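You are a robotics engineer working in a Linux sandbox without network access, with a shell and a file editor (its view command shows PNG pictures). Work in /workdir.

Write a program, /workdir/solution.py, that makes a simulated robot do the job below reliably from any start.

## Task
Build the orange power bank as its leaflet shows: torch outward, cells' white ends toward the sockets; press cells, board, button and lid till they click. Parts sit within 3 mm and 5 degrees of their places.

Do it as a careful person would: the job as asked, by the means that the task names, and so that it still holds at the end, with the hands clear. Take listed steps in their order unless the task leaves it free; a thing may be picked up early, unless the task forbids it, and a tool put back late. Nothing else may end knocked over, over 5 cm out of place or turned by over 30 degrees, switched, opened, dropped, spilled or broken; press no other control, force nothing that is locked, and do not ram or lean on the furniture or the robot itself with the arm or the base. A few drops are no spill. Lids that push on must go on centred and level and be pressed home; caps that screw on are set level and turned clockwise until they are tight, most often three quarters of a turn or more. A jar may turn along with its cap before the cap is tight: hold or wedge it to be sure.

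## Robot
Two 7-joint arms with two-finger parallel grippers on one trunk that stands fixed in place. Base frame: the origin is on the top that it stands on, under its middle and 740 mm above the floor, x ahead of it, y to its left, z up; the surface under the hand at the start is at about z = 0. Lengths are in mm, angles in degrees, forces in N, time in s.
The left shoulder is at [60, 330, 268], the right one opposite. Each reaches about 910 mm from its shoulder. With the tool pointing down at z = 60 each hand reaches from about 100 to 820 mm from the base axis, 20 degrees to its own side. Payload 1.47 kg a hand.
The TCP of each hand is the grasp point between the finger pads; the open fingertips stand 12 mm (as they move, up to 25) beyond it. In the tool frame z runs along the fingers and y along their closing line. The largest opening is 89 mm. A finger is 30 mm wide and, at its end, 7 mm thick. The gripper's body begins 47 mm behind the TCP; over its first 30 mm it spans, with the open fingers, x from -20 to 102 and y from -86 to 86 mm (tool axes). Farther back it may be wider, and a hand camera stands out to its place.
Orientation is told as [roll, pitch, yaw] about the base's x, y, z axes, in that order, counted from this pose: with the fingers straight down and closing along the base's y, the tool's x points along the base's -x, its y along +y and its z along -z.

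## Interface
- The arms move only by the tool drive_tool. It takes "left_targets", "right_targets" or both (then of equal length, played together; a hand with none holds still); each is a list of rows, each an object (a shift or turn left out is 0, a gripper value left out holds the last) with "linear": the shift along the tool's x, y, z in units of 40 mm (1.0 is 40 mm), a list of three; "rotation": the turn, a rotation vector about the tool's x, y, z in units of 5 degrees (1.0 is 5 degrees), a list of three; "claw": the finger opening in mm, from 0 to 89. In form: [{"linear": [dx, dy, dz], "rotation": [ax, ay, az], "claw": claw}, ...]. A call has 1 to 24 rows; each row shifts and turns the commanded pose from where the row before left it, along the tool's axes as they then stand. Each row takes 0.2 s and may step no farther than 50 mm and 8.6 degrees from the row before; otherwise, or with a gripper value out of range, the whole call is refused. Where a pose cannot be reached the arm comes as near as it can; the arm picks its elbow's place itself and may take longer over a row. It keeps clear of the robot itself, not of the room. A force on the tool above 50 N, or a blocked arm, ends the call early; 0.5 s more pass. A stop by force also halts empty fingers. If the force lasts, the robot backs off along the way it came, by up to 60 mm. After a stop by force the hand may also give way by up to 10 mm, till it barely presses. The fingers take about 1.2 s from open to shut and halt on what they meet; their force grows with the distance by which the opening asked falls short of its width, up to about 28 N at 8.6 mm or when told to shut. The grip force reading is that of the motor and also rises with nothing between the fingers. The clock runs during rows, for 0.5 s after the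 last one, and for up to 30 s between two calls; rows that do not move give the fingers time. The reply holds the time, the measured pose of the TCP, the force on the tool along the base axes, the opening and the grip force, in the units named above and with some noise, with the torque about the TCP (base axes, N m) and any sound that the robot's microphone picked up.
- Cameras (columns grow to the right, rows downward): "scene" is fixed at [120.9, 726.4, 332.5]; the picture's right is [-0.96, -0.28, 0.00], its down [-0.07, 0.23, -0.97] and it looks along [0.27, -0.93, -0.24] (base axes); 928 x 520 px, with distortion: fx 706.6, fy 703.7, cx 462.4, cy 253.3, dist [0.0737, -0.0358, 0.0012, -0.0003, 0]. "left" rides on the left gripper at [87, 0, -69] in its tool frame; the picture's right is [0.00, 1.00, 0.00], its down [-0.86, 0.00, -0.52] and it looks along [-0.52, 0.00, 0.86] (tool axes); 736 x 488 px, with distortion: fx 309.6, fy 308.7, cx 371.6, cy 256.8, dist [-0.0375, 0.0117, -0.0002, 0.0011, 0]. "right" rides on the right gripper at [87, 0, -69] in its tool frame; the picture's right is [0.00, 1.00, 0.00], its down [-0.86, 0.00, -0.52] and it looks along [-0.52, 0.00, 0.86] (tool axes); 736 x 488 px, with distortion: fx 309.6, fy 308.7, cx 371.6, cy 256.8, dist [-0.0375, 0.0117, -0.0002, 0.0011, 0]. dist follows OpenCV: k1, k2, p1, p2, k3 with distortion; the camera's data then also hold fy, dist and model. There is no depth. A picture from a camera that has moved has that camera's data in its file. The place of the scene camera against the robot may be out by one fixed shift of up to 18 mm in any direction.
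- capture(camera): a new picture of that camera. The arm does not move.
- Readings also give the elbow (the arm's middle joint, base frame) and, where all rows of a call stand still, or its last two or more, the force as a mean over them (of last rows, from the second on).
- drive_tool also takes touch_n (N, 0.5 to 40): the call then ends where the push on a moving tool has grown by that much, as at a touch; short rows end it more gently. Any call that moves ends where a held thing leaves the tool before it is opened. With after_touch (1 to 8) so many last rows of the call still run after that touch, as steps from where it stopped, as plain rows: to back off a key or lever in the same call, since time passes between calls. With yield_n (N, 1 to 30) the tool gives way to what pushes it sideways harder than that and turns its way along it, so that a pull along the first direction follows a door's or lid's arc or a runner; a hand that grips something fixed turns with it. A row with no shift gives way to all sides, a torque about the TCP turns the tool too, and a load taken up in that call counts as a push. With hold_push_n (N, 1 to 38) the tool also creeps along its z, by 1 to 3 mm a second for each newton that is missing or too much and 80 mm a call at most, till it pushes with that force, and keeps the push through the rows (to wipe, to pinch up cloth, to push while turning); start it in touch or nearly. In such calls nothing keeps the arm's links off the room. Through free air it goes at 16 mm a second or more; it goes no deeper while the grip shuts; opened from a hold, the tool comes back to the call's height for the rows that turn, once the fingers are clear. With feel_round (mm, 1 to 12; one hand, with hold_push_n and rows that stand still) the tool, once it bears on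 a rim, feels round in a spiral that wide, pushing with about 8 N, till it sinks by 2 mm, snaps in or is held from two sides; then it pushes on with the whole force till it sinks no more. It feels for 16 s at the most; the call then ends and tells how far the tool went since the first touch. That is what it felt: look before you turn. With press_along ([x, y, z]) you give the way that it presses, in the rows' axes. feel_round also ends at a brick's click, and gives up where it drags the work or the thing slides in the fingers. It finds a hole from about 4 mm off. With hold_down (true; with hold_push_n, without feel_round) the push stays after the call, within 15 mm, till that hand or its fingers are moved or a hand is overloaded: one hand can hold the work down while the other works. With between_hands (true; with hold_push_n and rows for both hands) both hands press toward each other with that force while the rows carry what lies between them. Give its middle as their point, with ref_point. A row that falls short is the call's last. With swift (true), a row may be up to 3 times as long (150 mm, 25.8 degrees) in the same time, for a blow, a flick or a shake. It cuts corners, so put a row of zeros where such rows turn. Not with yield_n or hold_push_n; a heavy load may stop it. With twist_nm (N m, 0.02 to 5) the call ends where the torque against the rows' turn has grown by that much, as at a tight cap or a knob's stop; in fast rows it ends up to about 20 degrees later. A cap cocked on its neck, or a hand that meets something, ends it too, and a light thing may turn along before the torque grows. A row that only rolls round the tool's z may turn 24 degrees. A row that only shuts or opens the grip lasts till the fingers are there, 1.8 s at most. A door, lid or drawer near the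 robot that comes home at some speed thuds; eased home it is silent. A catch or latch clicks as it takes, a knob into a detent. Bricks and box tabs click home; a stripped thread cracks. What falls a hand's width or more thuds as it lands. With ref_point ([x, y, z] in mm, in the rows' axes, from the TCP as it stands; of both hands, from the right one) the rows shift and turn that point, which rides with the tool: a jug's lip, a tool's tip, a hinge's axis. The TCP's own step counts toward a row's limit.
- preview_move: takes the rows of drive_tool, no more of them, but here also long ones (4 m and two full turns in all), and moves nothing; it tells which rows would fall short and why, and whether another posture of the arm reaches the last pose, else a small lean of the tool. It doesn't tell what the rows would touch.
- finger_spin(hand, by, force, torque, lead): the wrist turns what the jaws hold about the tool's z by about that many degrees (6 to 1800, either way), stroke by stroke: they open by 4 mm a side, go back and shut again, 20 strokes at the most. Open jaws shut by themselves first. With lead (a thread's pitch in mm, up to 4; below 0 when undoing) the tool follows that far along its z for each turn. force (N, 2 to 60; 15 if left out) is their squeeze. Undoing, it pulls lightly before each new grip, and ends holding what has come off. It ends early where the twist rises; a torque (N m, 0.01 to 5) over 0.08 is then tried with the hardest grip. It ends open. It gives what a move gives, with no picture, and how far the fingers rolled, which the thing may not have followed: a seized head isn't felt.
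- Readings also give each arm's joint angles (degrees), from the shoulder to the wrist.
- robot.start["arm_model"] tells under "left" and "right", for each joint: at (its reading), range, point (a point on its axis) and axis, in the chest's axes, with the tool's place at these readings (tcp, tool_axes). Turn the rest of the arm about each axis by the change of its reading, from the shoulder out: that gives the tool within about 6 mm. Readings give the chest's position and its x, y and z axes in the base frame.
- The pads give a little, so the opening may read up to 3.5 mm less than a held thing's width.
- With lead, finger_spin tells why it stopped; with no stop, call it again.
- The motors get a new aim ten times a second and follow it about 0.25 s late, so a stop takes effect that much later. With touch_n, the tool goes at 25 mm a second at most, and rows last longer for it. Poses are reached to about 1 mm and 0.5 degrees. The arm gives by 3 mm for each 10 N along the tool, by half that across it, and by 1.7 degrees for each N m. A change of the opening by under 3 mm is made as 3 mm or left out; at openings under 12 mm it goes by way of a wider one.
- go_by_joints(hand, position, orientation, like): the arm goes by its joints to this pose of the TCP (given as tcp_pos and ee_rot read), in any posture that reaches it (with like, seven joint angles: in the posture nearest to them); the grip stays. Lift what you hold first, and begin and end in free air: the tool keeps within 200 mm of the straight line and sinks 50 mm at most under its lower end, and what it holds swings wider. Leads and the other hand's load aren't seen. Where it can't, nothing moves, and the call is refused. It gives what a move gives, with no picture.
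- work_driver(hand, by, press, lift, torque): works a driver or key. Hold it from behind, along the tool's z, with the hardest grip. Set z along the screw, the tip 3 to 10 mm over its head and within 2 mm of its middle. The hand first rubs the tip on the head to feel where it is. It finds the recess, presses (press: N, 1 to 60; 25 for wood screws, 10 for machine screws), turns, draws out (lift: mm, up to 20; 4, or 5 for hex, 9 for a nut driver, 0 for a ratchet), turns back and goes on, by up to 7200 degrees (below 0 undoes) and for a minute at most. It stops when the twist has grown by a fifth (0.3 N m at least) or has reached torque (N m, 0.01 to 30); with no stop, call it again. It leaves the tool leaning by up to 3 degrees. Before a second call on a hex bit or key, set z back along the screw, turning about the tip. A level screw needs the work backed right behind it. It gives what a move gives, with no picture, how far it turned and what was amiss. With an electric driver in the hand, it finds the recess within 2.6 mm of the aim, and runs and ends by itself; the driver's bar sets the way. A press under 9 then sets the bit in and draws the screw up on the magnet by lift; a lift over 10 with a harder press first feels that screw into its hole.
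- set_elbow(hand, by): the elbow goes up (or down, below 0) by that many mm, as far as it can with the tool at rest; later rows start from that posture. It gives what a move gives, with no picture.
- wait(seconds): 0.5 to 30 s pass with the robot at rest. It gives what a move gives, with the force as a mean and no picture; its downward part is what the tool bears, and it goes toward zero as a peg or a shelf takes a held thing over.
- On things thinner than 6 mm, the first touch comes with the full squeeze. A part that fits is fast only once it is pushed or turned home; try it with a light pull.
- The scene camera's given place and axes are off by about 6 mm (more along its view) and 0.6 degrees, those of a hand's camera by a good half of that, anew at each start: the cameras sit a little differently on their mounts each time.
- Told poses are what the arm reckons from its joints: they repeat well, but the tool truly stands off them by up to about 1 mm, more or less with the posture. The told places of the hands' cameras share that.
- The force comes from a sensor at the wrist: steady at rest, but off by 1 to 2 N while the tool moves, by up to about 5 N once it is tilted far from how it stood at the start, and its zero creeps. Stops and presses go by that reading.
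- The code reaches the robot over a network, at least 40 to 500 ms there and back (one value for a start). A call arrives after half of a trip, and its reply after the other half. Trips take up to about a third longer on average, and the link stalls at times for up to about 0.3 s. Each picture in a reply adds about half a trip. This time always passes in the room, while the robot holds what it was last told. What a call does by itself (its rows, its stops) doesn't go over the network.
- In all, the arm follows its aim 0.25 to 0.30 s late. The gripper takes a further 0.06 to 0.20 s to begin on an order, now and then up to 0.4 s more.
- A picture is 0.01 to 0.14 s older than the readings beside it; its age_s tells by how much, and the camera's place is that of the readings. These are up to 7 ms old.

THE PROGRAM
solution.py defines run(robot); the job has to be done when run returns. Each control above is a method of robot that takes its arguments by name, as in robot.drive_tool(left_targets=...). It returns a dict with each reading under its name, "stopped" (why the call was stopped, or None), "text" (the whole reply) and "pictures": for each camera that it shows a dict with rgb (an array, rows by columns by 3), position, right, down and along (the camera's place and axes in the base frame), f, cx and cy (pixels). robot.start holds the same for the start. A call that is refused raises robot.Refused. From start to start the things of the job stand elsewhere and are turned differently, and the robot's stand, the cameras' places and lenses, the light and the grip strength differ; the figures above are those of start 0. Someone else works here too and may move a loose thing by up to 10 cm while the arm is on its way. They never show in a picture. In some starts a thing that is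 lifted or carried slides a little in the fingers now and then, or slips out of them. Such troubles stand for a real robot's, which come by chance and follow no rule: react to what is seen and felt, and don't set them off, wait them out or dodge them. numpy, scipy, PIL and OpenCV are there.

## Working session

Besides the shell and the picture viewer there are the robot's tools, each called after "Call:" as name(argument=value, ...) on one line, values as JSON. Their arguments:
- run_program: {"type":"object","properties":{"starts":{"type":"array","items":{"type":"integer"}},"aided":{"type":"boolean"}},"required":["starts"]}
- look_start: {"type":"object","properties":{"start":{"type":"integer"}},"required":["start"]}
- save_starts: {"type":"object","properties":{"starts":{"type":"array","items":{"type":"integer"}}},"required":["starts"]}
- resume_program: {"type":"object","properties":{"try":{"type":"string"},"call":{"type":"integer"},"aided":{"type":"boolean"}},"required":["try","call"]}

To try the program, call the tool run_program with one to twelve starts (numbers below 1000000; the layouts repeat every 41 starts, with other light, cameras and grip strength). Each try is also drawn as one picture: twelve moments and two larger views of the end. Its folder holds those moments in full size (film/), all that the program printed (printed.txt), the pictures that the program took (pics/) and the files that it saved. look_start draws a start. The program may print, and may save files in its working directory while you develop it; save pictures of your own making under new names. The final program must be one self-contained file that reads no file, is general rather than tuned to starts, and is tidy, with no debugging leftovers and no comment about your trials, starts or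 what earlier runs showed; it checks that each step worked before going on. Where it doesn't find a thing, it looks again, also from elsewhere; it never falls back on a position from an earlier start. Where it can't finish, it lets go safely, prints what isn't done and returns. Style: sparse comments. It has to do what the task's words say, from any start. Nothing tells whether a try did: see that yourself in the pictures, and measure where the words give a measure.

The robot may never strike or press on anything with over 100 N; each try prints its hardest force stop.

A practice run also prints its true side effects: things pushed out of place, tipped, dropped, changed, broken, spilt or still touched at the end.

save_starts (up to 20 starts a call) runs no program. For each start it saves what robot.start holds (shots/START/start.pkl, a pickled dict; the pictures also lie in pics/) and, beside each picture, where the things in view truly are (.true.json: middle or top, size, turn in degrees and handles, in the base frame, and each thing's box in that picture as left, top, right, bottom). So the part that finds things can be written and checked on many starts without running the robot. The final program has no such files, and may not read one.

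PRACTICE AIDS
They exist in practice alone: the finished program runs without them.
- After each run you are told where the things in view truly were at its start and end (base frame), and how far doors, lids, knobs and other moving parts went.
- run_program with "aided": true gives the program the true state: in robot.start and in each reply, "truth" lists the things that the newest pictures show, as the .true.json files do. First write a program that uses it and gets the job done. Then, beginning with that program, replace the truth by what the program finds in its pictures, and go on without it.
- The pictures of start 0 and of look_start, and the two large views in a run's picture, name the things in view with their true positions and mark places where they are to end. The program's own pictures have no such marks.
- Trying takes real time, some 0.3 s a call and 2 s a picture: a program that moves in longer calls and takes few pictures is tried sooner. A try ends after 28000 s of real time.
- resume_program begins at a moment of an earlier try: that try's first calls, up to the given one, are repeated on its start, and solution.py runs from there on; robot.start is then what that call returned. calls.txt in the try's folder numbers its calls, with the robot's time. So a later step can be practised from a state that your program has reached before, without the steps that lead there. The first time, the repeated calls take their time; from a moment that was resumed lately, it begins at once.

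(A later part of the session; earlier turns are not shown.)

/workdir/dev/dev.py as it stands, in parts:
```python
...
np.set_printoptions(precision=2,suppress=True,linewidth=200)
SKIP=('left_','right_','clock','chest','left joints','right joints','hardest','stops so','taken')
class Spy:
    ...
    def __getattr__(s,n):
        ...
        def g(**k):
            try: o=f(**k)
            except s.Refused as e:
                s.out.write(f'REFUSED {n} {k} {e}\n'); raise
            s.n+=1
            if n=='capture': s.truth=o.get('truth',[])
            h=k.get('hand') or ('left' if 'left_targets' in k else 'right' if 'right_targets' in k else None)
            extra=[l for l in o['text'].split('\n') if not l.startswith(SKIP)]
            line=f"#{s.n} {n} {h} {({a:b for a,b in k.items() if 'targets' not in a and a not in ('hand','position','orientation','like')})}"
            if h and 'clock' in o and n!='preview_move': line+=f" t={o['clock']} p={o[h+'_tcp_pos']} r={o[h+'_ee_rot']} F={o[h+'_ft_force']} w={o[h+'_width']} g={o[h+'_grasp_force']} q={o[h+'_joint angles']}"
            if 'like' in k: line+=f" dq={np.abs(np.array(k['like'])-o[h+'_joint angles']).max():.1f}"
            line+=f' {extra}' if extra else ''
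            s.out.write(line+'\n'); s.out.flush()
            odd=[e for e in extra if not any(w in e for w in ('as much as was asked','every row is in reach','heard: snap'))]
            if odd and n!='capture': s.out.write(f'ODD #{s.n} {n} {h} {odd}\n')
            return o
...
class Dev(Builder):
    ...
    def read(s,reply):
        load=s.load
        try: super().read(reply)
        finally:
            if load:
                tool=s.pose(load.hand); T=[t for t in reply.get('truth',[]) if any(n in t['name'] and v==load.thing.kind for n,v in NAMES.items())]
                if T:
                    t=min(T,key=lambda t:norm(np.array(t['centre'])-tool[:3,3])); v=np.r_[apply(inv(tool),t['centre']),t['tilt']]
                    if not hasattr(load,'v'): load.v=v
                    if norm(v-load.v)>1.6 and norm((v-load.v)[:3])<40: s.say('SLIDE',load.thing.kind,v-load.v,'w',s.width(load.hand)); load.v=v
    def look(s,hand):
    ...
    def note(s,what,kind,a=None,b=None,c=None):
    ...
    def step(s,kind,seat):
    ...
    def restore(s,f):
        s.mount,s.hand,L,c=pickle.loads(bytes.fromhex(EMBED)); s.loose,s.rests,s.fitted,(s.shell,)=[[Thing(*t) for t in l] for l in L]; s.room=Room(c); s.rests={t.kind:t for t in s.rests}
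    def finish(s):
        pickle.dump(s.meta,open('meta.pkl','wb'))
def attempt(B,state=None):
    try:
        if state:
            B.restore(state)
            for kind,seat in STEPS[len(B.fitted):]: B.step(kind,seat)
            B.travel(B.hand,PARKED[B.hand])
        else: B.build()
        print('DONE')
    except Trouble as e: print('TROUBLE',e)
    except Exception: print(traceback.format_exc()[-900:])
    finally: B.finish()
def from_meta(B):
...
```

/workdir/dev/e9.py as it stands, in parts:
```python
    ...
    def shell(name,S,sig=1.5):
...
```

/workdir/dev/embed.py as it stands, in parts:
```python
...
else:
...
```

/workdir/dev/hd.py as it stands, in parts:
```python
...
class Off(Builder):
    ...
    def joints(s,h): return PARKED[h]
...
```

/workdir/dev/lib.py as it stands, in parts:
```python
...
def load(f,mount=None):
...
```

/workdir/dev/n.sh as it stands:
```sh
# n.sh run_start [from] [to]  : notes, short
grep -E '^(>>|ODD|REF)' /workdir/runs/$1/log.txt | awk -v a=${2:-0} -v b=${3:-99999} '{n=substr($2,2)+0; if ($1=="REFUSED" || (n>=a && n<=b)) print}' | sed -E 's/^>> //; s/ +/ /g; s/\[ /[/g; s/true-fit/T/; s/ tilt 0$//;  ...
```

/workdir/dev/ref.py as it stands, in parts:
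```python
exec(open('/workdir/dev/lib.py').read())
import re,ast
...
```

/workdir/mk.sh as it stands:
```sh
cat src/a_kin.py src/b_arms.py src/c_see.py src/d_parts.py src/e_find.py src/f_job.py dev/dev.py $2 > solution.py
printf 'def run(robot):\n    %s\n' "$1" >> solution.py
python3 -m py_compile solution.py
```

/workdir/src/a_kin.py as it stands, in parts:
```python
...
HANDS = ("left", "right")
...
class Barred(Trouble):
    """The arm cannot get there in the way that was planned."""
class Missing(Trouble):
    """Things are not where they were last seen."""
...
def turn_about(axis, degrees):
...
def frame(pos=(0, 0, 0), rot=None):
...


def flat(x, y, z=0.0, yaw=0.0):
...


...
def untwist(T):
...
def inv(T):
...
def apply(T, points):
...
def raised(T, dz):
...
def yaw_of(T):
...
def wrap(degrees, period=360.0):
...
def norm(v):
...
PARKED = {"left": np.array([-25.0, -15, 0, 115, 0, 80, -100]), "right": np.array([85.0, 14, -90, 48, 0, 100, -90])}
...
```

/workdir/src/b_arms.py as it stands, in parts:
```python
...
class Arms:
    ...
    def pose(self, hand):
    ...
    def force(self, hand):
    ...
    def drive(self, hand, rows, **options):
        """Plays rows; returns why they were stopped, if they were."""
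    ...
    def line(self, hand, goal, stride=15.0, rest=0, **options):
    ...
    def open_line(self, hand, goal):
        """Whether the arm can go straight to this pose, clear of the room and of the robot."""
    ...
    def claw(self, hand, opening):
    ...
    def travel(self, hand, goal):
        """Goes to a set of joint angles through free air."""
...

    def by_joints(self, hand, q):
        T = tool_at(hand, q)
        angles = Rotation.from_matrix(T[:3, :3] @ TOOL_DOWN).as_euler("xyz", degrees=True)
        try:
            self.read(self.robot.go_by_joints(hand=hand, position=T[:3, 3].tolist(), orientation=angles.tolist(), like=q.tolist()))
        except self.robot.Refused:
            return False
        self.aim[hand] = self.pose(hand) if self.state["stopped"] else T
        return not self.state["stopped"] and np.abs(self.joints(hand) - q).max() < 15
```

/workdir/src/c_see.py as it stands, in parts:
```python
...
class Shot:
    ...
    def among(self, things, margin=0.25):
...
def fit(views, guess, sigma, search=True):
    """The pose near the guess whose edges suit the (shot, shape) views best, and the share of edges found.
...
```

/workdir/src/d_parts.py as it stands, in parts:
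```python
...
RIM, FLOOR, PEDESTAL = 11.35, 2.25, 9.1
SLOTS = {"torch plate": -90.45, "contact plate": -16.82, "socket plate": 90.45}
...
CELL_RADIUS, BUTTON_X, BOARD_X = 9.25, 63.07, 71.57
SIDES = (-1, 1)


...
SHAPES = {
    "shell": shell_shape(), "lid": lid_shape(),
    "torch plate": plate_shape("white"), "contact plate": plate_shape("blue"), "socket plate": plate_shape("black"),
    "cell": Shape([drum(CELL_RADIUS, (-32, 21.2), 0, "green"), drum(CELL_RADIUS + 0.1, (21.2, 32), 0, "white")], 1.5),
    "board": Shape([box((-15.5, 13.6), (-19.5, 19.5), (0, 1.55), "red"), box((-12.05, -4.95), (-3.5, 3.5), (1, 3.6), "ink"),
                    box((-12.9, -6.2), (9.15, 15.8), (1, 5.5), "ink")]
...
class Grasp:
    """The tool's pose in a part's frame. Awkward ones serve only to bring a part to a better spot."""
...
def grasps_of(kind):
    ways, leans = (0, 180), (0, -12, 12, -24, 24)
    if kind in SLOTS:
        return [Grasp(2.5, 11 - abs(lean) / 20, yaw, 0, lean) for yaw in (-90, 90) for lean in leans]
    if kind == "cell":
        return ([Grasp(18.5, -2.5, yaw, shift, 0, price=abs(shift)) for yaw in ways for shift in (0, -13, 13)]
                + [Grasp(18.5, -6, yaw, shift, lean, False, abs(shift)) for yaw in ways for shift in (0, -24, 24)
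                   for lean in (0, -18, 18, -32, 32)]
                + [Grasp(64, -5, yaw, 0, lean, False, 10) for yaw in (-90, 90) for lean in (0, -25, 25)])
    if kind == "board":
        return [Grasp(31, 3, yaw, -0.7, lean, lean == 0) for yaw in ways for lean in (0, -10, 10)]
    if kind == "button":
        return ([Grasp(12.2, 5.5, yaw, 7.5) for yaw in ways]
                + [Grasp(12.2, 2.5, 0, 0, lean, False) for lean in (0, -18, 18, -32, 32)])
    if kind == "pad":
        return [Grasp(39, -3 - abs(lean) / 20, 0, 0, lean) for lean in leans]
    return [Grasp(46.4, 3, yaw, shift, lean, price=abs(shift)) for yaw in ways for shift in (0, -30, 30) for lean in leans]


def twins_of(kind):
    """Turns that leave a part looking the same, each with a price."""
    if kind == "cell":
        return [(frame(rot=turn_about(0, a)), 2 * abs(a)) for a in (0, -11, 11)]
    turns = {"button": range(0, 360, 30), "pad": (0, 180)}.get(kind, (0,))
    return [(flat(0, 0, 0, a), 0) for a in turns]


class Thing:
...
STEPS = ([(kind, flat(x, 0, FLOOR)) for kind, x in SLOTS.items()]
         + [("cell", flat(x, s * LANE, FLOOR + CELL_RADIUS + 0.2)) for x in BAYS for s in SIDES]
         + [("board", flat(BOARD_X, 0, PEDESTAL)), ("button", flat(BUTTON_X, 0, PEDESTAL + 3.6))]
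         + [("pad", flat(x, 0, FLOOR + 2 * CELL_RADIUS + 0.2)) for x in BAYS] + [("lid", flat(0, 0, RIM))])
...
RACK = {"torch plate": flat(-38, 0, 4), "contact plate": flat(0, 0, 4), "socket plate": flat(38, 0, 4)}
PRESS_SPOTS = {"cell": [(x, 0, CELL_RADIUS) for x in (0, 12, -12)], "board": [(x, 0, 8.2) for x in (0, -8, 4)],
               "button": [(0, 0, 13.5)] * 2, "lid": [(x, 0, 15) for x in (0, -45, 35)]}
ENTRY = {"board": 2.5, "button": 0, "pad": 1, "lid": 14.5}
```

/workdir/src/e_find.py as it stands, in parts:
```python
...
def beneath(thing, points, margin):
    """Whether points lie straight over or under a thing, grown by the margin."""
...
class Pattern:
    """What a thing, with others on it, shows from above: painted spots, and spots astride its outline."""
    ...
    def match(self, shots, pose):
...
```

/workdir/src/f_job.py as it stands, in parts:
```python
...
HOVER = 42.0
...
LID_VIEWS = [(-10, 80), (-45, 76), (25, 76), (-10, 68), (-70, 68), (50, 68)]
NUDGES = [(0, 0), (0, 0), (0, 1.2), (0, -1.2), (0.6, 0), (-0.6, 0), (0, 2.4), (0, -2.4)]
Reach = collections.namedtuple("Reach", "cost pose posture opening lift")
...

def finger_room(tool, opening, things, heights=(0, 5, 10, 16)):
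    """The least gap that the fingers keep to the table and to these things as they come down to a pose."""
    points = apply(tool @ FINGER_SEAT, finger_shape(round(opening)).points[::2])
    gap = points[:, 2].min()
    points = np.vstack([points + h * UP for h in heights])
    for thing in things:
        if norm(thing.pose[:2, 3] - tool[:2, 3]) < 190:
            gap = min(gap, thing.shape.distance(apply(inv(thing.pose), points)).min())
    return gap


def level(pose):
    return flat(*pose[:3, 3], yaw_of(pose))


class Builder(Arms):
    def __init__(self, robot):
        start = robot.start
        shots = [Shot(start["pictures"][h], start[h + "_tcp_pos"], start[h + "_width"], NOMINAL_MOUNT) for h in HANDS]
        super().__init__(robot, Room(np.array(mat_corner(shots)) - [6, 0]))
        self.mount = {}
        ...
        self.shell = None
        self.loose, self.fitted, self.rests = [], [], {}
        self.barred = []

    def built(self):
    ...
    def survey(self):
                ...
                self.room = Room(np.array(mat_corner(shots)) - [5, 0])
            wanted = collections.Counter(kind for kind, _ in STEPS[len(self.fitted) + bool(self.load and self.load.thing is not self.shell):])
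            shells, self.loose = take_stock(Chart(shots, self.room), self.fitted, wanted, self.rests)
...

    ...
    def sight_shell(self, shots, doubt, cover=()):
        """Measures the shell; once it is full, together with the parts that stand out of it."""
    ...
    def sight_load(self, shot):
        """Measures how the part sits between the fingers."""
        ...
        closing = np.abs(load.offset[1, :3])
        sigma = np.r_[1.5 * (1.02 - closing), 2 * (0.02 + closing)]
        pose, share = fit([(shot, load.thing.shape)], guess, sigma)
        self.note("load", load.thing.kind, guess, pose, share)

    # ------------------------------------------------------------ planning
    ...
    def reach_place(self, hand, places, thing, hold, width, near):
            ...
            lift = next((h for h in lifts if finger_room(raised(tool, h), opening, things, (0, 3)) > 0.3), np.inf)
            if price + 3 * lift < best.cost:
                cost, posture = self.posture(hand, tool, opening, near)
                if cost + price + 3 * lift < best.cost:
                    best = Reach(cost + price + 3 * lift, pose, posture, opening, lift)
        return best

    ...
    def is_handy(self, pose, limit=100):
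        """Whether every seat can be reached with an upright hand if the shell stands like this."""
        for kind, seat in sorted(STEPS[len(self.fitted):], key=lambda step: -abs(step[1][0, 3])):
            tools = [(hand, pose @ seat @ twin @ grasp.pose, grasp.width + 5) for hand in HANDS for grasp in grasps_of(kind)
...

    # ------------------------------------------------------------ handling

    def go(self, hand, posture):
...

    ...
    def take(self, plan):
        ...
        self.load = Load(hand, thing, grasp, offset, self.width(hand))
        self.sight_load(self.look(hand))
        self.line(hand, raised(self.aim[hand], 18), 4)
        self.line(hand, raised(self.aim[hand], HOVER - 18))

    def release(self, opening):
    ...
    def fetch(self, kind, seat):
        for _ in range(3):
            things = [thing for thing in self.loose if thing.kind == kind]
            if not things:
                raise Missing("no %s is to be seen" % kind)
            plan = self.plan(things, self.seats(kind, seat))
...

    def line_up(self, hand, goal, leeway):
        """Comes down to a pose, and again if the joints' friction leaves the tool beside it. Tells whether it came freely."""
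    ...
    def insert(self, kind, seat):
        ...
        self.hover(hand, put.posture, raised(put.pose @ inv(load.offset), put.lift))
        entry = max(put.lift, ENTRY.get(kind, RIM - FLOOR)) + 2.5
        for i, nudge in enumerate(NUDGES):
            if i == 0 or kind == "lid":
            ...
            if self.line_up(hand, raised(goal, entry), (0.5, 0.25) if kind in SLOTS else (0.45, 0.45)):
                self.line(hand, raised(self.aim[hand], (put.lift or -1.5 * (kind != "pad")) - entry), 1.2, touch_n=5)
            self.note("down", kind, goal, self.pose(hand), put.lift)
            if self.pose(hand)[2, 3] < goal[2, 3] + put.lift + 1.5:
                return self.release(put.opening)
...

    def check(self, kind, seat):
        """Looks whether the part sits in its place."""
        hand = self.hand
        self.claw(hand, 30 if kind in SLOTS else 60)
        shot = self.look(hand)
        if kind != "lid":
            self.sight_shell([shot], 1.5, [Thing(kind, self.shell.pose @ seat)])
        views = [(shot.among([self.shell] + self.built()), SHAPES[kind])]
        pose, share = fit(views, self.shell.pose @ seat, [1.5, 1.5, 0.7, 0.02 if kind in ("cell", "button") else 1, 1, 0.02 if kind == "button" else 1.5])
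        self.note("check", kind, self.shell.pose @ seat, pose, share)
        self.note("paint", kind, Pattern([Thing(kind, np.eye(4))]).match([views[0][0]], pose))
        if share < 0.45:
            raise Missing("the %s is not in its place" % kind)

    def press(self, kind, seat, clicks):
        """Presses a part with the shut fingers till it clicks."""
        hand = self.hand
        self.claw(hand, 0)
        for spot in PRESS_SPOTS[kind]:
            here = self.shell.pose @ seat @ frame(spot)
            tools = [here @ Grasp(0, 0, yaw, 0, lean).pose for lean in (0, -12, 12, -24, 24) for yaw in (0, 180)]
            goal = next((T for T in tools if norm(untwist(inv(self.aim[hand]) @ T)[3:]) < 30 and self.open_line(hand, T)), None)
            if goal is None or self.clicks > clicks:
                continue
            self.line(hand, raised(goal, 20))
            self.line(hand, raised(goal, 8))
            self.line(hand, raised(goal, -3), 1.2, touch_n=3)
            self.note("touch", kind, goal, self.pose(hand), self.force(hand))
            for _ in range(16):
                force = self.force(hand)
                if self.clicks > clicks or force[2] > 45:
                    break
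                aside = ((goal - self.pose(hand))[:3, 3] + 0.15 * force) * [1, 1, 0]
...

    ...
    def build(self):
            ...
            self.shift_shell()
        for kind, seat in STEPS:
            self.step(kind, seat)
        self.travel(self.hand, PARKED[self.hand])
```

View /workdir/pics/a1.png

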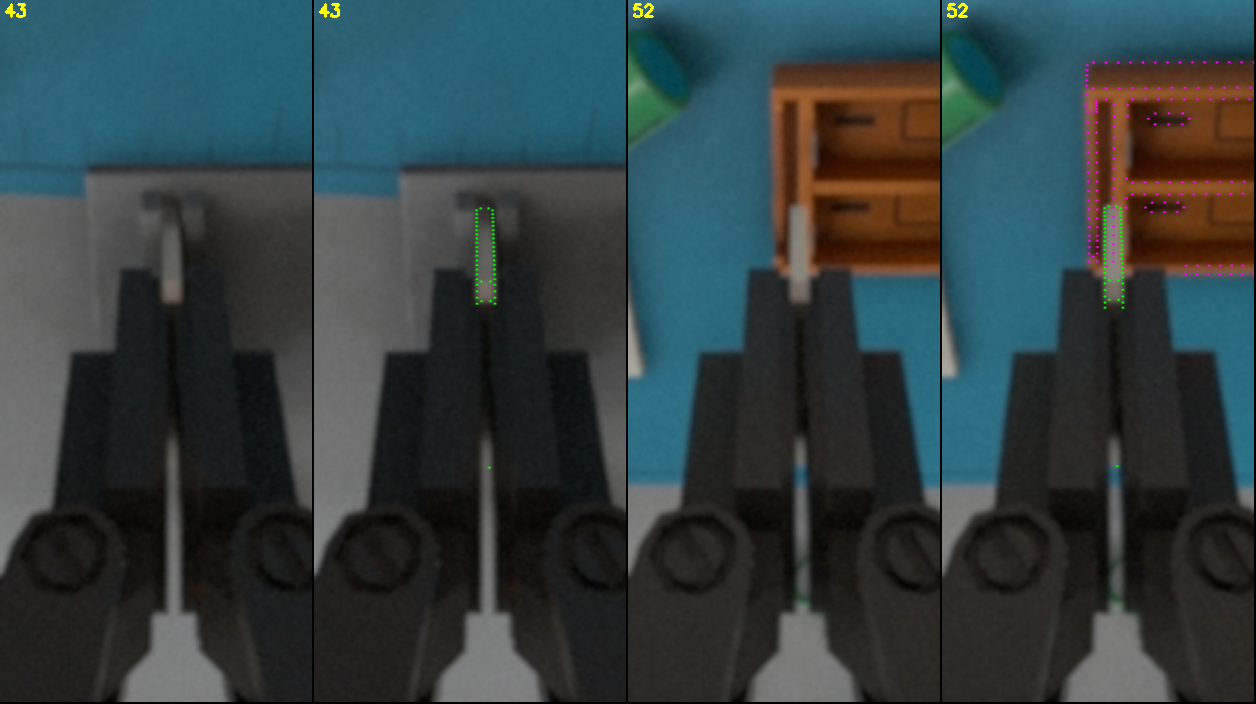

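```bash
cd /workdir && export W=125; echo == 1; sh dev/n.sh 028_start1 380 | grep -v ' shell ' | head -24; echo == 2; sh dev/n.sh 028_start2 480 | tail -22;  echo == 6; sh dev/n.sh 028_start6 300 | tail -32; echo == 9; sh dev/n.sh 028_start9 370 | grep -v REF | grep -v ' shell ' | tail -26
```

```text
== 1
#384 sight cell [-0.88 -1.34 -1.28 0 0.06 -0.42] 0.94 | T [-0.4 0.3 0.7] -0 tilt 85
#384 way cell 0.98 0.51
#387 shut cell [-0.3 -0.34 0.22 0.1 0.16 0.09] (18.5, 20.7) 
#389 load cell [-0.39 0 -0.03 0 0.22 0 ] 0.8 | T [-0.6 -0.2 0.6] -0 tilt 85
#397 load cell [-0.14 -0.01 0.27 0 -0.26 0 ] 0.78 | T [0.1 0.5 1.1] -0 tilt 85
#402 down cell [0.11 -0.07 -11.59 -0.2 0.1 -0.07] 11.5 
#408 check cell [0.77 -0.35 0.16 0 0.09 -0.14] 0.92 | T [-0.4 0.2 -0.3] 1 tilt 83
#408 paint cell 0.97
#413 touch cell [0.19 0.07 0.32 0.1 0 -0.19] [0.2 0.1 1. ] 
#417 pressed cell [0.64 0.74 0.62 -0.4 0.2 -0.19] (([-0.7, 3.6, 15.1]), 1) 
#421 ==== STEP 7 board real 670s
#421 plan board right cost 84 price 0 [321.13 -344.39] lift 0.0
#434 sight board [0.28 0.04 0.26 0 0 0.46] 0.98 | T [-0.2 -0.3 -0.2] 0
#434 way board 0.99 0.34
#437 shut board [0.04 -0.26 -0.34 0.1 0.2 0.21] (31.7, 23.6) 
#439 load board [0.42 -0.02 -0.78 0 0.23 0 ] 0.98 | T [-1. 0.1 0.5] 1
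#446 load board [0.34 -0.01 -0.76 0 0.08 0 ] 0.91 | T [-0.6 -0.5 0 ] 1
#451 down board [-0.56 0.65 -1.88 0 0 0.26] 0.0 
#457 down board [-0.38 0.47 -1.94 0 0 -0.21] 0.0 
#465 down board [0.21 0.15 -1.85 0 0 -0.1 ] 0.0 
#475 down board [-0.7 0.71 -1.95 0 0 -0.19] 0.0 
#481 down board [0.07 0.6 -1.78 0 0 -0.15] 0.0 
#487 down board [-0.91 0.35 -1.92 0 0 -0.09] 0.0 
#499 down board [0.13 -0.22 -1.8 0 0 -0.17] 0.0 
== 2
#481 shell [0.24 -0.7 0.01 0 -0.01 -0.57] 1.0 | T [-0.2 0.2 -0.3] -0
#483 down button [-0.99 -0.29 -1.93 -0.2 0.1 -0.25] 0.0 
#487 shell [1.12 0.05 -0.01 0 -0.01 0.05] 0.94 | T [-0.3 0.3 -0.3] -0
#489 down button [-0.9 0.01 -1.84 -0.3 0.1 -0.19] 0.0 
#493 shell [0.18 -0.49 -0.05 0 -0.01 -0.19] 1.0 | T [0.2 -0.5 -0.3] 0
#497 down button [-0.82 -0.21 -1.79 0 -0.2 0.12] 0.0 
#501 shell [0.87 1.1 0.02 0 -0.01 0.77] 0.99 | T [0 0.3 -0.3] 0
#505 down button [-0.96 -0.06 -0.46 0.1 -0.1 0.39] 0.0 
#511 shell [0.13 0.27 0.17 0 -0.01 0.14] 0.99 | T [-0.3 0.4 -0.4] 0
#511 check button [0.57 -2.79 -0.22 0 -0.5 0 ] 1.0 | T [-0.8 0 1.1] -101
#511 paint button 0.97
#516 touch button [0.38 -0.75 -1.24 0.1 -0.1 0.03] [0.5 -0.4 -0.2] 
#529 pressed button [-2.08 -0.15 -0.34 -0.1 -2.3 0.12] (([0.1, 0.4, 45.4]), 0) 
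#535 touch button [-0.36 -0.31 -1.54 0.1 -0.1 0.03] [0.5 -0.1 0.2] 
#549 pressed button [-2.08 -0.15 -0.54 -0.1 -2.4 0.12] (([0.2, -1.7, 46.1]), 0) 
== 6
#300 pressed cell [-0.01 1.26 0.69 -0.6 -0.1 -0.09] (([0.8, 3.9, 16.3]), 1) 
#304 ==== STEP 6 cell real 396s
#304 plan cell left cost 103 price 0 [335.56 185.67] lift 11.0
#315 sight cell [-0.36 0.36 -0.96 0 0.19 0.15] 0.88 | T [-0.9 0.4 0.4] -0
#315 way cell 0.89 0.52
#318 shut cell [-0.4 -0.17 0.07 0.1 0.19 0.03] (18.5, 20.8) 
#320 load cell [0.87 0.01 -0.92 0 -1.33 0 ] 0.74 | T [0 0.2 1.1] -1
#324 SLIDE cell [0.61 0.25 0.41 11. ] w 18.5
#328 load cell [0.03 0 0.31 0 0.59 0 ] 0.82 | T [-0.6 -0.1 -0.6] 0 tilt 11
#328 shell [0.34 -1.23 -0.09 0 0 -0.47] 0.98 | T [0.6 0.7 -0.7] -0
#331 shell [0.4 0.07 0 0 0 0.02] 0.99 | T [0.8 1. -0.7] -0
#335 down cell [-0.36 0.05 -10.98 0 -0.2 0.16] 11.0 
#341 shell [-0.91 -0.29 0.07 0 0 -0.1 ] 0.92 | T [0.3 0.2 -0.8] -0
#341 check cell [-0.03 0.51 0.76 0 -0.85 1.09] 0.68 | T [-0.7 -0.3 4. ] 1 tilt 8
#341 paint cell 0.79
#346 touch cell [0.16 0.12 -6.24 0 -0.2 0.05] [-0.3 -0.1 0.5] 
#358 pressed cell [0.28 1.81 -5.14 -1.9 -2. -0.08] (([1.5, 6.7, 45.1]), 0) 
#364 touch cell [0.2 -0.62 -8.14 0 -0.2 0.05] [-0.6 -0.2 0.1] 
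#379 pressed cell [-0.27 1.76 -6.84 -2.8 -2.4 0 ] (([3.9, 1.6, 47. ]), 0) 
#385 touch cell [-0.65 -1.01 -4.44 0 -0.2 0.05] [-0.8 -0.5 0.2] 
#397 pressed cell [-0.22 1.09 -3.24 -1.7 -1.9 0.03] (([-0.5, 7.4, 45.1]), 0) 
== 9
#372 SLIDE board [1.08 -1.17 -0.25 6. ] w 31.6
#373 SLIDE board [-0.14 0.86 -0.45 -6. ] w 31.6
#377 load board [0.41 -0.01 -0.32 0 0.3 0 ] 0.95 | T [0.7 -1. 1.3] 0
#382 down board [0.36 0.42 -1.15 0 0.1 0.14] 0.0 
#388 check board [0.24 0.19 0.5 -0.11 -0.08 0.29] 0.92 | T [0.5 -0.5 1.2] -0
#388 paint board 0.97
#393 touch board [0.32 -0.33 -1.77 0 0.1 0.26] [0.2 -0.2 0.4] 
#397 pressed board [0.46 1.41 -0.17 -0.2 0.2 0.26] (([1.7, 3.6, 20.9]), 1) 
#401 ==== STEP 8 button real 477s
#401 plan button left cost 88 price 0 [283.61 -66.09] lift 0.0
#412 sight button [-0.37 0.43 -0.6 0 0 0 ] 0.92 | T [0 -0.5 0.6] -156
#415 shut button [-0.16 0.01 -0.02 0 -0.2 0.14] (12.0, 23.2) 
#417 load button [1.13 0 -1.26 0 -2.15 0 ] 0.98 | T [1.2 -0.5 1.9] -156
#421 SLIDE button [0.03 -0.38 0.15 3. ] w 12.0
#422 SLIDE button [0.06 -0.51 0.09 -3. ] w 12.0
#426 load button [0.88 0 -1.29 0 -1.31 0 ] 0.91 | T [1. -0.6 1.4] -156
#437 down button [0.22 0.58 -1.73 -0.2 0 0.15] 0.0 
#443 down button [0.46 0.44 -1.77 -0.2 0.1 0.15] 0.0 
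#455 down button [0.05 0.66 -1.51 -0.2 0.1 0.14] 0.0 
#460 down button [0.49 -0.85 -3.28 -0.1 0.1 0.19] 0.0 
#468 down button [0.46 0.04 -1.75 -0.1 0.1 -0.55] 0.0 
#478 down button [0.03 -0.17 -1.63 -0.1 0 -0.35] 0.0 
#484 down button [-0.15 -0.15 -1.58 -0.1 0 -0.65] 0.0 
#490 down button [0.65 0.19 -1.85 0 0 -0.41] 0.0 
```

```bash
cd /workdir && sed -i "s/F={o\[h+'_ft_force'\]} /F={o[h+'_ft_force']} M={o[h+'_moment']} /" dev/dev.py && sed -i "s/SKIP=('left_'/SKIP=('head pan','left_'/" dev/dev.py && cat > dev/x3.py <<'E'
def probe(robot):
    B=Dev(robot); h=from_meta(B); load=B.load; kind,seat=STEPS[len(B.fitted)]
    M=lambda:np.array(B.state[h+'_moment'])
    B.line(h,raised(B.shell.pose@seat@inv(load.offset),17),8); B.sight_shell([B.look(h)],1)
    for nudge in [(0,-1),(0,0),(0,5),(0,4),(1.5,2),(-1.5,2),(0,3),(0,1),(0,2)]:
        goal=B.shell.pose@seat@flat(*nudge)@inv(load.offset)
        B.line_up(h,raised(goal,14),(.5,.25)); B.drive(h,[{}]*3); F0,M0=B.force(h),M()
        st=B.line(h,raised(B.aim[h],-17),1.2,touch_n=4); F1,M1=B.force(h),M(); B.drive(h,[{}]*3)
        R=B.shell.pose[:3,:3]
        print(nudge,'z %.1f'%(B.pose(h)-goal)[2,3],(F1-F0)@R,(M1-M0)@R*1000,'rest',(B.force(h)-F0)@R,(M()-M0)@R*1000)
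        B.line(h,raised(goal,17),4); B.sight_shell([B.look(h)],1)
    print(B.state['text'][:700])
E
sh mk.sh 'probe(robot)' dev/x3.py; python3 dev/embed.py 028_start4 meta 52
```

```text
028_start4 calls 120 120 178.6 s drive_tool mine 120 -> 52
```

Call:
resume_program(try="028_start4", call=51)

```text
start 4: the program ran to its end; ended at 221 s after 92 calls; force stops 0; side effects: pb torch is still touched; picture: runs/031_start4/film.png
truly, at the start (base frame, mm): orange bank shell middle [328.0, -119.0, 6.0], turned -89.0 degrees; white torch plate middle [192.0, -199.0, 15.0], turned -87.0 degrees; blue contact plate middle [194.0, -237.0, 15.0], turned -87.0 degrees; black socket plate middle [196.0, -275.0, 15.0], turned -87.0 degrees; grey foam pad middle [408.0, -188.0, 15.0], turned -86.0 degrees; grey foam pad middle [470.0, -184.0, 15.0], turned -86.0 degrees; green battery cell middle [334.0, 22.0, 13.0], turned 128.0 degrees; green battery cell middle [153.0, -58.0, 9.0], turned -143.0 degrees; green battery cell middle [245.0, -129.0, 9.0], turned 59.0 degrees; green battery cell middle [169.0, 106.0, 9.0], turned -1.0 degrees; red power board middle [292.0, -309.0, 17.0], turned -63.0 degrees; yellow push button middle [130.0, -222.0, 7.0], turned 35.0 degrees; orange bank lid middle [455.0, 23.0, 7.0], turned -93.0 degrees; white cell rest middle [333.0, 42.0, 3.0], turned -87.0 degrees; foam pad rest middle [439.0, -186.0, 7.0], turned -86.0 degrees; leaflet middle [619.0, -130.0, 133.0], turned -90.0 degrees
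truly, at the end (base frame, mm): orange bank shell middle [328.0, -120.0, 6.0], turned -88.0 degrees; white torch plate middle [325.0, -29.0, 29.0], turned -89.0 degrees; blue contact plate middle [194.0, -238.0, 15.0], turned -87.0 degrees; black socket plate middle [196.0, -276.0, 15.0], turned -86.0 degrees; grey foam pad middle [408.0, -188.0, 15.0], turned -86.0 degrees; grey foam pad middle [470.0, -184.0, 15.0], turned -86.0 degrees; green battery cell middle [334.0, 22.0, 13.0], turned 128.0 degrees; green battery cell middle [153.0, -58.0, 9.0], turned -143.0 degrees; green battery cell middle [245.0, -129.0, 9.0], turned 59.0 degrees; green battery cell middle [169.0, 106.0, 9.0], turned -1.0 degrees; red power board middle [292.0, -309.0, 17.0], turned -63.0 degrees; yellow push button middle [130.0, -222.0, 7.0], turned 35.0 degrees; orange bank lid middle [455.0, 23.0, 7.0], turned -93.0 degrees; white cell rest middle [333.0, 42.0, 3.0], turned -87.0 degrees; foam pad rest middle [439.0, -186.0, 7.0], turned -86.0 degrees; grey plate rest middle [194.0, -238.0, 5.0], turned -87.0 degrees
(0, -1) z 10.7 [0.  0.  0.4] [ -0.21 -10.    10.  ] rest [-0.2 -0.1  0.2] [ -0.43 -20.     0.  ]
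(0, 0) z 10.9 [0.01 0.4  0.4 ] [-59.33  31.31 -10.  ] rest [0.  0.2 0.2] [-39.55  20.87 -10.  ]
(0, 5) z 11.2 [-0.4   0.01  0.5 ] [ -1.31 -59.99 -10.  ] rest [-0.3  -0.09  0.  ] [  9.12 -40.21   0.  ]
(0, 4) z 1.7 [0.21 0.3  0.4 ] [-59.12  41.28  10.  ] rest [0.1 0.2 0. ] [-29.56  20.64  10.  ]
(1.5, 2) z 11.3 [-0.09  0.3   0.7 ] [-30.     0.51   0.  ] rest [-0.1  0.   0.4] [  9.83 -10.17 -10.  ]
(-1.5, 2) z 10.8 [-0.3 -0.2  0.5] [ 19.67 -20.33  10.  ] rest [-0.3  0.   0.3] [ 19.5  -30.33   0.  ]
(0, 3) z 1.6 [-0.6  -0.29 -0.2 ] [ 38.51 -90.65   0.  ] rest [-0.5  -0.19  0.  ] [ 28.84 -70.48   0.  ]
(0, 1) z 1.5 [-0.2 -0.2  0.3] [ 29.51 -30.48   0.  ] rest [-0.01 -0.4   0.2 ] [ 49.83 -10.81   0.  ]
(0, 2) z 1.2 [-0.3   0.01 -0.1 ] [-10.48 -19.75  10.  ] rest [-0.1 -0.1 -0.1] [  9.51 -20.24   0.  ]
clock: 220.6
left_tcp_pos: [329.2, -28.9, 56.2]
left_ee_rot: [0.1, -0.1, -178.7]
left_ft_force: [0.7, 0.2, 0.0]
left_mean force: [0.53, 0.18, 0.11]
left_moment: [-0.03, 0.1, 0.0]
left_width: 2.6
left_grasp_force: 24.7
left_joint angles: [46.2, 12.8, 6.9, 133.0, -2.5, 34.3, 56.2]
left_elbow: [136.2, 242.1, 542.1]
right_tcp_pos: [517.4, -270.6, 666.8]
right_ee_rot: [31.8, -13.8, -94.8]
right_ft_force: [-0.7, 0.3, -1.0]
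right_mean force: [-0.58, 0.32, -0.96]
right_moment: [-0.11, -0.16, -0.03]
right_width: 89.0
right_grasp_force: 0.1
right_joint angles: [82.8, 12.7, -85.4, 47.2, -2.3, 100.6, -89.1]
right_elbow: [119.8, -269.2, 553.1]
chest position: [0.0, 0.0, 268.0]
chest axes: [[1.0, 0.0, 0.0
```

```bash
cd /workdir && cat > dev/x3.py <<'E'
def probe(robot,nudge):
    B=Dev(robot); h=from_meta(B); load=B.load; kind,seat=STEPS[len(B.fitted)]
    B.line(h,raised(B.shell.pose@seat@inv(load.offset),17),8); B.sight_shell([B.look(h)],1)
    goal=B.shell.pose@seat@flat(*nudge)@inv(load.offset)
    B.line_up(h,raised(goal,5),(.3,.3)); B.line(h,raised(B.aim[h],-6),1.2,touch_n=4); print('down',untwist(inv(goal)@B.pose(h)))
    B.release(17); c=B.clicks
    B.check(kind,seat)
    try: B.press(kind,seat,c)
    except Trouble as e: print(e)
    B.check(kind,seat); B.finish()
    print(*[l[:150] for l in open('log.txt') if l.startswith('>>') and ('check' in l or 'touch' in l or 'press' in l)],sep='')
E
sh mk.sh 'probe(robot,(1.3,1.3))' dev/x3.py; python3 dev/embed.py 028_start9 meta 426
```

```text
028_start9 calls 491 491 554.2 s drive_tool mine 491 -> 426
```

Call:
resume_program(try="028_start9", call=425, aided=true)

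```text
start 9: the program ran to its end; ended at 511 s after 23 calls; force stops 0; side effects: none; picture: runs/032_start9/film.png
truly, at the start (base frame, mm): orange bank shell middle [143.0, -123.0, 6.0], turned 152.0 degrees; white torch plate middle [174.0, -254.0, 15.0], turned -96.0 degrees; blue contact plate middle [170.0, -291.0, 15.0], turned -96.0 degrees; black socket plate middle [165.0, -329.0, 15.0], turned -96.0 degrees; grey foam pad middle [366.0, -303.0, 15.0], turned -86.0 degrees; grey foam pad middle [428.0, -299.0, 15.0], turned -86.0 degrees; green battery cell middle [218.0, 59.0, 13.0], turned -76.0 degrees; green battery cell middle [383.0, 82.0, 9.0], turned 22.0 degrees; green battery cell middle [289.0, 148.0, 9.0], turned -151.0 degrees; green battery cell middle [120.0, 114.0, 9.0], turned 7.0 degrees; red power board middle [259.0, -244.0, 17.0], turned -74.0 degrees; yellow push button middle [284.0, -67.0, 7.0], turned 21.0 degrees; orange bank lid middle [389.0, -119.0, 7.0], turned -94.0 degrees; leaflet middle [568.0, -130.0, 133.0], turned -91.0 degrees; foam pad rest middle [397.0, -301.0, 7.0], turned -86.0 degrees; white cell rest middle [258.0, 29.0, 3.0], turned -86.0 degrees
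truly, at the end (base frame, mm): orange bank shell middle [139.0, -121.0, 6.0], turned 152.0 degrees; white torch plate middle [219.0, -163.0, 14.0], turned 152.0 degrees; blue contact plate middle [154.0, -129.0, 14.0], turned 152.0 degrees; black socket plate middle [59.0, -80.0, 14.0], turned 152.0 degrees; grey foam pad middle [366.0, -303.0, 15.0], turned -86.0 degrees; grey foam pad middle [428.0, -299.0, 15.0], turned -86.0 degrees; green battery cell middle [181.0, -156.0, 12.0], turned 152.0 degrees; green battery cell middle [192.0, -136.0, 12.0], turned 153.0 degrees; green battery cell middle [128.0, -103.0, 12.0], turned 152.0 degrees; green battery cell middle [117.0, -122.0, 12.0], turned 152.0 degrees; red power board middle [76.0, -88.0, 14.0], turned 152.0 degrees; yellow push button middle [83.0, -92.0, 21.0], turned -3.0 degrees; orange bank lid middle [389.0, -119.0, 7.0], turned -94.0 degrees; white cell rest middle [258.0, 29.0, 3.0], turned -86.0 degrees; grey plate rest middle [170.0, -291.0, 5.0], turned -96.0 degrees; power board rest middle [259.0, -243.0, 7.0], turned -74.0 degrees
down [-0.14  0.24 -1.4  -0.2   0.2  -0.04]
>> #11 check button [ 2.53  1.46  0.28 -0.   -0.13  0.  ] 1.0 | true-fit [ 0.  -0.3  1.8] -155 tilt 0
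>> #16 touch button [-0.16  0.32 -2.37 -0.2   0.2  -0.05] [ 0.3 -0.7 -0.2] 
>> #17 pressed button [-0.06  0.72 -1.67 -0.3   0.2   0.05] (array([-0.5,  0. ,  4.3]), 1) 
>> #23 check button [-0.28 -0.   -0.23 -0.   -0.6   0.  ] 0.99 | true-fit [ 0.  -0.2  1.2] -155 tilt 0
```

```bash
cd /workdir && cat > dev/lift.py <<'E'
exec(open('/workdir/dev/lib.py').read()); s=open('/workdir/src/f_job.py').read(); exec(s[s.index('def finger_room'):s.index('def level')])
shell=Thing('shell',np.eye(4))
for bay in (3,5):
  things=[shell]+[Thing(*x) for x in STEPS[:bay+1]]; seat=STEPS[bay+1][1]
  for tips in (-2.5,-1.8):
    for op in (23,21):
        out=[]
        for roll in (0,-8,-11,-13,-15,-18,-21,11):
            tool=seat@frame(rot=turn_about(0,roll))@Grasp(18.5,tips,0).pose
            out.append((roll,next(float(h) for h in np.arange(0,15,.25) if finger_room(raised(tool,h),op,things,(0,3))>.3)))
        print(bay,tips,op,out)
E
python3 dev/lift.py; grep -h "shut cell" runs/02[78]*/log.txt | sed -E 's/.*\((.*),.*/\1/' | sort | uniq -c | tr '\n' ' '; grep -h "load cell" runs/02[78]*/log.txt | sed -E 's/.*cell \[ *([-0-9.]+) +[-0-9.]+ +([-0-9.]+).*/\1,\2/' | tr '\n' ' '
```

```text
3 -2.5 23 [(0, 10.75), (-8, 8.25), (-11, 7.25), (-13, 6.5), (-15, 6.0), (-18, 6.25), (-21, 6.75), (11, 14.0)]
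3 -2.5 21 [(0, 10.25), (-8, 8.0), (-11, 7.0), (-13, 6.5), (-15, 5.75), (-18, 6.0), (-21, 6.5), (11, 13.0)]
3 -1.8 23 [(0, 10.0), (-8, 7.5), (-11, 6.5), (-13, 5.75), (-15, 5.25), (-18, 5.5), (-21, 6.0), (11, 13.25)]
3 -1.8 21 [(0, 9.75), (-8, 7.25), (-11, 6.25), (-13, 5.5), (-15, 5.0), (-18, 5.25), (-21, 5.75), (11, 12.5)]
5 -2.5 23 [(0, 10.75), (-8, 8.25), (-11, 7.25), (-13, 6.5), (-15, 6.0), (-18, 6.25), (-21, 6.75), (11, 14.0)]
5 -2.5 21 [(0, 10.25), (-8, 8.0), (-11, 7.0), (-13, 6.5), (-15, 5.75), (-18, 6.0), (-21, 6.5), (11, 13.0)]
5 -1.8 23 [(0, 10.0), (-8, 7.5), (-11, 6.5), (-13, 5.75), (-15, 5.25), (-18, 5.5), (-21, 6.0), (11, 13.25)]
5 -1.8 21 [(0, 9.75), (-8, 7.25), (-11, 6.25), (-13, 5.5), (-15, 5.0), (-18, 5.25), (-21, 5.75), (11, 12.5)]
      7 17.9       7 18.0      14 18.1       1 18.3       3 18.4       3 18.5       1 64.4       1 64.5 -0.29,-0.19 0.27,0.46 -0.37,-0.01 -0.29,-0.01 0.29,-0.24 0.07,-0.07 -0.22,0.05 -0.05,0.39 -0.46,-0.04 -0.5,-0.62 -0.59,-1.01 -0.31,0.23 -0.2,-0.02 -0.16,-0.05 1.4,-1.26 0.24,0.25 -0.43,0.19 -0.05,0.65 0.,-0.68 0.68,-0.97 0.42,-0.2 0.68,-0.87 -0.05,0.32 -0.18,0.03 -0.04,0.19 -0.39,-0.03 -0.14,0.27 -0.53,-0.7 -0.49,-0.65 -0.55,-0.46 -0.48,-0.46 1.36,-1.24 0.34,0.24 -0.28,-0.01 -0.07,0.22 1.32,-1.6 -0.05,0.15 0.15,-0.26 -0.14,0.04 1.18,-1.18 0.85,-0.87 0.87,-0.92 0.03,0.31 0.51,0.24 1.2,-0.95 -0.27,-0.26 -0.26,-0.34 1.07,-1.67 -0.07,-0.04 0.,0.07 0.17,-0.16 -0.24,-0.37 -0.15,-0.29 -1.33,1.06 -1.16,1.24 0.97,-1.08 1.1,-1.21 0.22,0.11 1.13,-1.31 
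```

```bash
cd /workdir && cat > dev/ed.py <<'E'
def sub(f,a,b,n=1):
    f='/workdir/src/'+f+'.py' if '/' not in f else f
    s=open(f).read(); assert s.count(a)>=1,(f,a); open(f,'w').write(s.replace(a,b,n))
def cut(f,a,b,new):
    f='/workdir/src/'+f+'.py' if '/' not in f else f
    s=open(f).read(); i=s.index(a); j=s.index(b,i+1) if b else len(s); open(f,'w').write(s[:i]+new+s[j:])
E
python3 - <<'E'
exec(open('/workdir/dev/ed.py').read())
sub('b_arms','def by_joints(self, hand, q):','def by_joints(self, hand, q, splits=3):')
sub('b_arms','''        except self.robot.Refused:
            return False
''','''        except self.robot.Refused:
            return splits > 0 and all(self.by_joints(hand, p, splits - 1) for p in ((self.joints(hand) + q) / 2, q))
''')
sub('d_parts','for a in (0, -11, 11)]','for a in (0, -8, 8, -LEAN, LEAN)]')
sub('d_parts','Grasp(18.5, -2.5, yaw, shift, 0,','Grasp(18.5, -2.2, yaw, shift, 0,')
sub('d_parts','SIDES = (-1, 1)\n','LEAN = 15  # of the hand, to lay a cell in beside its neighbour\nSIDES = (-1, 1)\n')
cut('d_parts','ENTRY = ',None,'''
# entry: height over its seat at which a part meets the shell. proud: how far it may stand up when let go.
# slide: the least shift in the fingers that the camera can tell. leeway: how far off it may lie before it is pressed.
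Manner = collections.namedtuple("Manner", "entry proud slide leeway nudges")
ROUND_ABOUT = [(0, 0), (0, 0), (1.2, 0), (-1.2, 0), (0, 1.2), (0, -1.2), (2.4, 0), (-2.4, 0)]
ALONG_SLOT = [(0, 0), (0, 2.6), (0, -2.6), (0.7, 0), (-0.7, 0), (0, 5), (0, -5), (0.7, 2.6), (-0.7, -2.6), (0.7, -2.6), (-0.7, 2.6)]
ALONG_BAY = [(0, 0), (1.1, 0), (-1.1, 0), (2.4, 0), (-2.4, 0), (0, 0), (4, 0), (-4, 0)]
MANNERS = {kind: Manner(RIM - FLOOR + 2, 5, 3, 3, ALONG_SLOT) for kind in SLOTS}
MANNERS.update(cell=Manner(RIM - FLOOR, 1.2, 2, 4, ALONG_BAY), board=Manner(3.5, 3.3, 2.2, 2.2, ROUND_ABOUT),
               button=Manner(2, 3.5, 2.5, 2.3, ROUND_ABOUT), pad=Manner(1, 4, np.inf, 2, ROUND_ABOUT),
               lid=Manner(14.5, 2.6, 0.8, 2.5, ROUND_ABOUT))
''')
cut('f_job','NUDGES = ','Reach = ','')
sub('f_job','''        self.loose, self.fitted, self.rests = [], [], {}
''','''        self.steps = list(STEPS)
        self.loose, self.fitted, self.rests = [], [], {}
''')
sub('f_job','STEPS[len(self.fitted) + bool','self.steps[len(self.fitted) + bool')
sub('f_job','sorted(STEPS[len(self.fitted):]','sorted(self.steps[len(self.fitted):]')
sub('f_job','''        sigma = np.r_[1.5 * (1.02 - closing), 2 * (0.02 + closing)]
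        pose, share = fit([(shot, load.thing.shape)], guess, sigma)
        self.note("load", load.thing.kind, guess, pose, share)
''','''        for doubt in (1.5, 4):
            pose, share = fit([(shot, load.thing.shape)], guess, doubt * np.r_[1.02 - closing, 0.03 + 1.4 * closing])
            self.note("load", load.thing.kind, guess, pose, share)
            if share > 0.65:
                if norm(apply(pose, load.thing.shape.corners) - apply(guess, load.thing.shape.corners)).max() > MANNERS[load.thing.kind].slide:
                    load.offset = inv(shot.tool) @ pose
                    self.note("slid", load.thing.kind)
                return
''')
sub('f_job','''        self.sight_load(self.look(hand))
        self.line(hand, raised(self.aim[hand], 18), 4)''','''        self.line(hand, raised(self.aim[hand], 18), 4)''')
sub('f_job','''            if price + 3 * lift < best.cost:
                cost, posture = self.posture(hand, tool, opening, near)
                if cost + price + 3 * lift < best.cost:
                    best = Reach(cost + price + 3 * lift, pose, posture, opening, lift)
''','''            price += 3 * lift + 14 * max(0, lift - 6.5)
            if price < best.cost:
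                cost, posture = self.posture(hand, tool, opening, near)
                if cost + price < best.cost:
                    best = Reach(cost + price, pose, posture, opening, lift)
''')
sub('f_job','''    # ------------------------------------------------------------ handling
''','''    def order_lanes(self, first):
        """Leaves that lane of a bay for last over which the hand can lean more easily."""
        def effort(step):
            pose = self.shell.pose @ step[1] @ frame(rot=turn_about(0, -LEAN * np.sign(step[1][1, 3])))
            return min(self.posture(hand, pose @ grasp.pose, 23, None)[0] for hand in HANDS for grasp in grasps_of("cell") if grasp.direct)

        self.steps[first:first + 2] = sorted(self.steps[first:first + 2], key=effort, reverse=True)

    # ------------------------------------------------------------ handling
''')
sub('f_job','''            things = [thing for thing in self.loose if thing.kind == kind]
''','''            things = [thing for thing in self.loose if thing.kind == kind]
            things = [thing for thing in things if beneath(self.shell, [thing.pose[:3, 3]], 0)[0]] or things
''')
sub('f_job','''        entry = max(put.lift, ENTRY.get(kind, RIM - FLOOR)) + 2.5
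        for i, nudge in enumerate(NUDGES):''','''        manner = MANNERS[kind]
        entry = max(put.lift, manner.entry) + 2.5
        for i, nudge in enumerate(manner.nudges):''')
sub('f_job','''put.lift + 1.5:''','''put.lift + manner.proud + 0.15 * i:''')
sub('f_job','1.2, touch_n=5)\n            self.note("down"','1.2, touch_n=4)\n            self.note("down"')
cut('f_job','    def check(self','    def press(','''    def check(self, kind, seat):
        """Looks whether the part sits in its place."""
        hand = self.hand
        self.claw(hand, 30 if kind in SLOTS else 60)
        shot = self.look(hand)
        if kind != "lid":
            self.sight_shell([shot], 1.5, [Thing(kind, self.shell.pose @ seat)])
        views = [(shot.among([self.shell] + self.built()), SHAPES[kind])]
        place, turns = self.shell.pose @ seat, {"cell": (0.02, 1, 1.5), "button": (0.02, 0.02, 0.02)}.get(kind, (1, 1, 1.5))
        pose, share = fit(views, place, np.r_[2, 2, 0.7, turns])
        self.note("check", kind, place, pose, share)
        self.note("paint", kind, Pattern([Thing(kind, np.eye(4))]).match([views[0][0]], pose))
        if share < 0.45:
            raise Missing("the %s is not in its place" % kind)
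        if norm((pose - place)[:2, 3]) > MANNERS[kind].leeway or abs(wrap(yaw_of(pose) - yaw_of(place))) > 3.5:
            self.loose.append(Thing(kind, level(pose)))
            raise Barred("the %s lies askew" % kind)

    def unhook(self, seat, tool):
        """Wipes the fingertips in over both ends of a cell's bay, so that an end that lies on a rib drops in."""
        for side in SIDES:
            start, end = (frame(self.shell.pose[:3, :3] @ (side * x, 0, 4)) @ tool for x in (53, 39))
            self.line(self.hand, raised(tool, 16))
            if self.open_line(self.hand, start):
                self.line(self.hand, raised(start, 12))
                if not self.line(self.hand, start, 2, touch_n=3):
                    self.line(self.hand, end, 1.5, touch_n=6)
                self.line(self.hand, raised(self.aim[self.hand], 12), 4)
        self.line(self.hand, raised(tool, HOVER))
        self.check("cell", seat)

''')
sub('f_job','''            self.line(hand, raised(goal, 8))
            self.line(hand, raised(goal, -3), 1.2, touch_n=3)
            self.note("touch", kind, goal, self.pose(hand), self.force(hand))
''','''            if not self.line(hand, raised(goal, 10), 4, touch_n=3):
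                self.line(hand, raised(goal, -3), 1.2, touch_n=3)
            self.note("touch", kind, goal, self.pose(hand), self.force(hand))
            if kind == "cell" and spot[0] == 0 and self.pose(hand)[2, 3] > goal[2, 3] + 2.5:
                self.unhook(seat, goal)
                continue
''')
sub('d_parts','for x in (0, 12, -12)]','for x in (0, 0, 1, 12, -12)]')
sub('f_job','''        for kind, seat in STEPS:
            self.step(kind, seat)
''','''        self.fit_all()

    def fit_all(self):
        for i in range(len(self.fitted), len(STEPS)):
            if i in (3, 5):
                self.order_lanes(i)
            self.step(*self.steps[i])
''')
sub('dev/dev.py','''            for kind,seat in STEPS[len(B.fitted):]: B.step(kind,seat)
            B.travel(B.hand,PARKED[B.hand])
''','''            B.fit_all()
''')
sub('dev/dev.py','''s.rests={t.kind:t for t in s.rests}
''','''s.rests={t.kind:t for t in s.rests}
        for i in (3,5):
            if len(s.fitted)>i and s.fitted[i].pose[1,3]>0: s.steps[i:i+2]=s.steps[i:i+2][::-1]
''')
sub('dev/dev.py',"v=np.r_[apply(inv(tool),t['centre']),t['tilt']]","v=np.r_[apply(inv(tool),t['centre']),0*t['tilt']]")
sub('dev/dev.py',"norm(v-load.v)>1.6","norm(v-load.v)>2.1")
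open('/workdir/dev/x3.py','w').write('''def probe(robot):
    B=Dev(robot); h=from_meta(B); kind,seat=STEPS[len(B.fitted)]
    try: B.press(kind,seat,0)
    except Trouble as e: print(e)
    B.finish(); print(*[l[:150] for l in open('log.txt') if l.startswith(('>>','ODD'))],sep='')
''')
E
sh mk.sh 'probe(robot)' dev/x3.py; python3 dev/embed.py 028_start6 meta 341
```

```text
028_start6 calls 399 399 523.7 s drive_tool mine 399 -> 341
```

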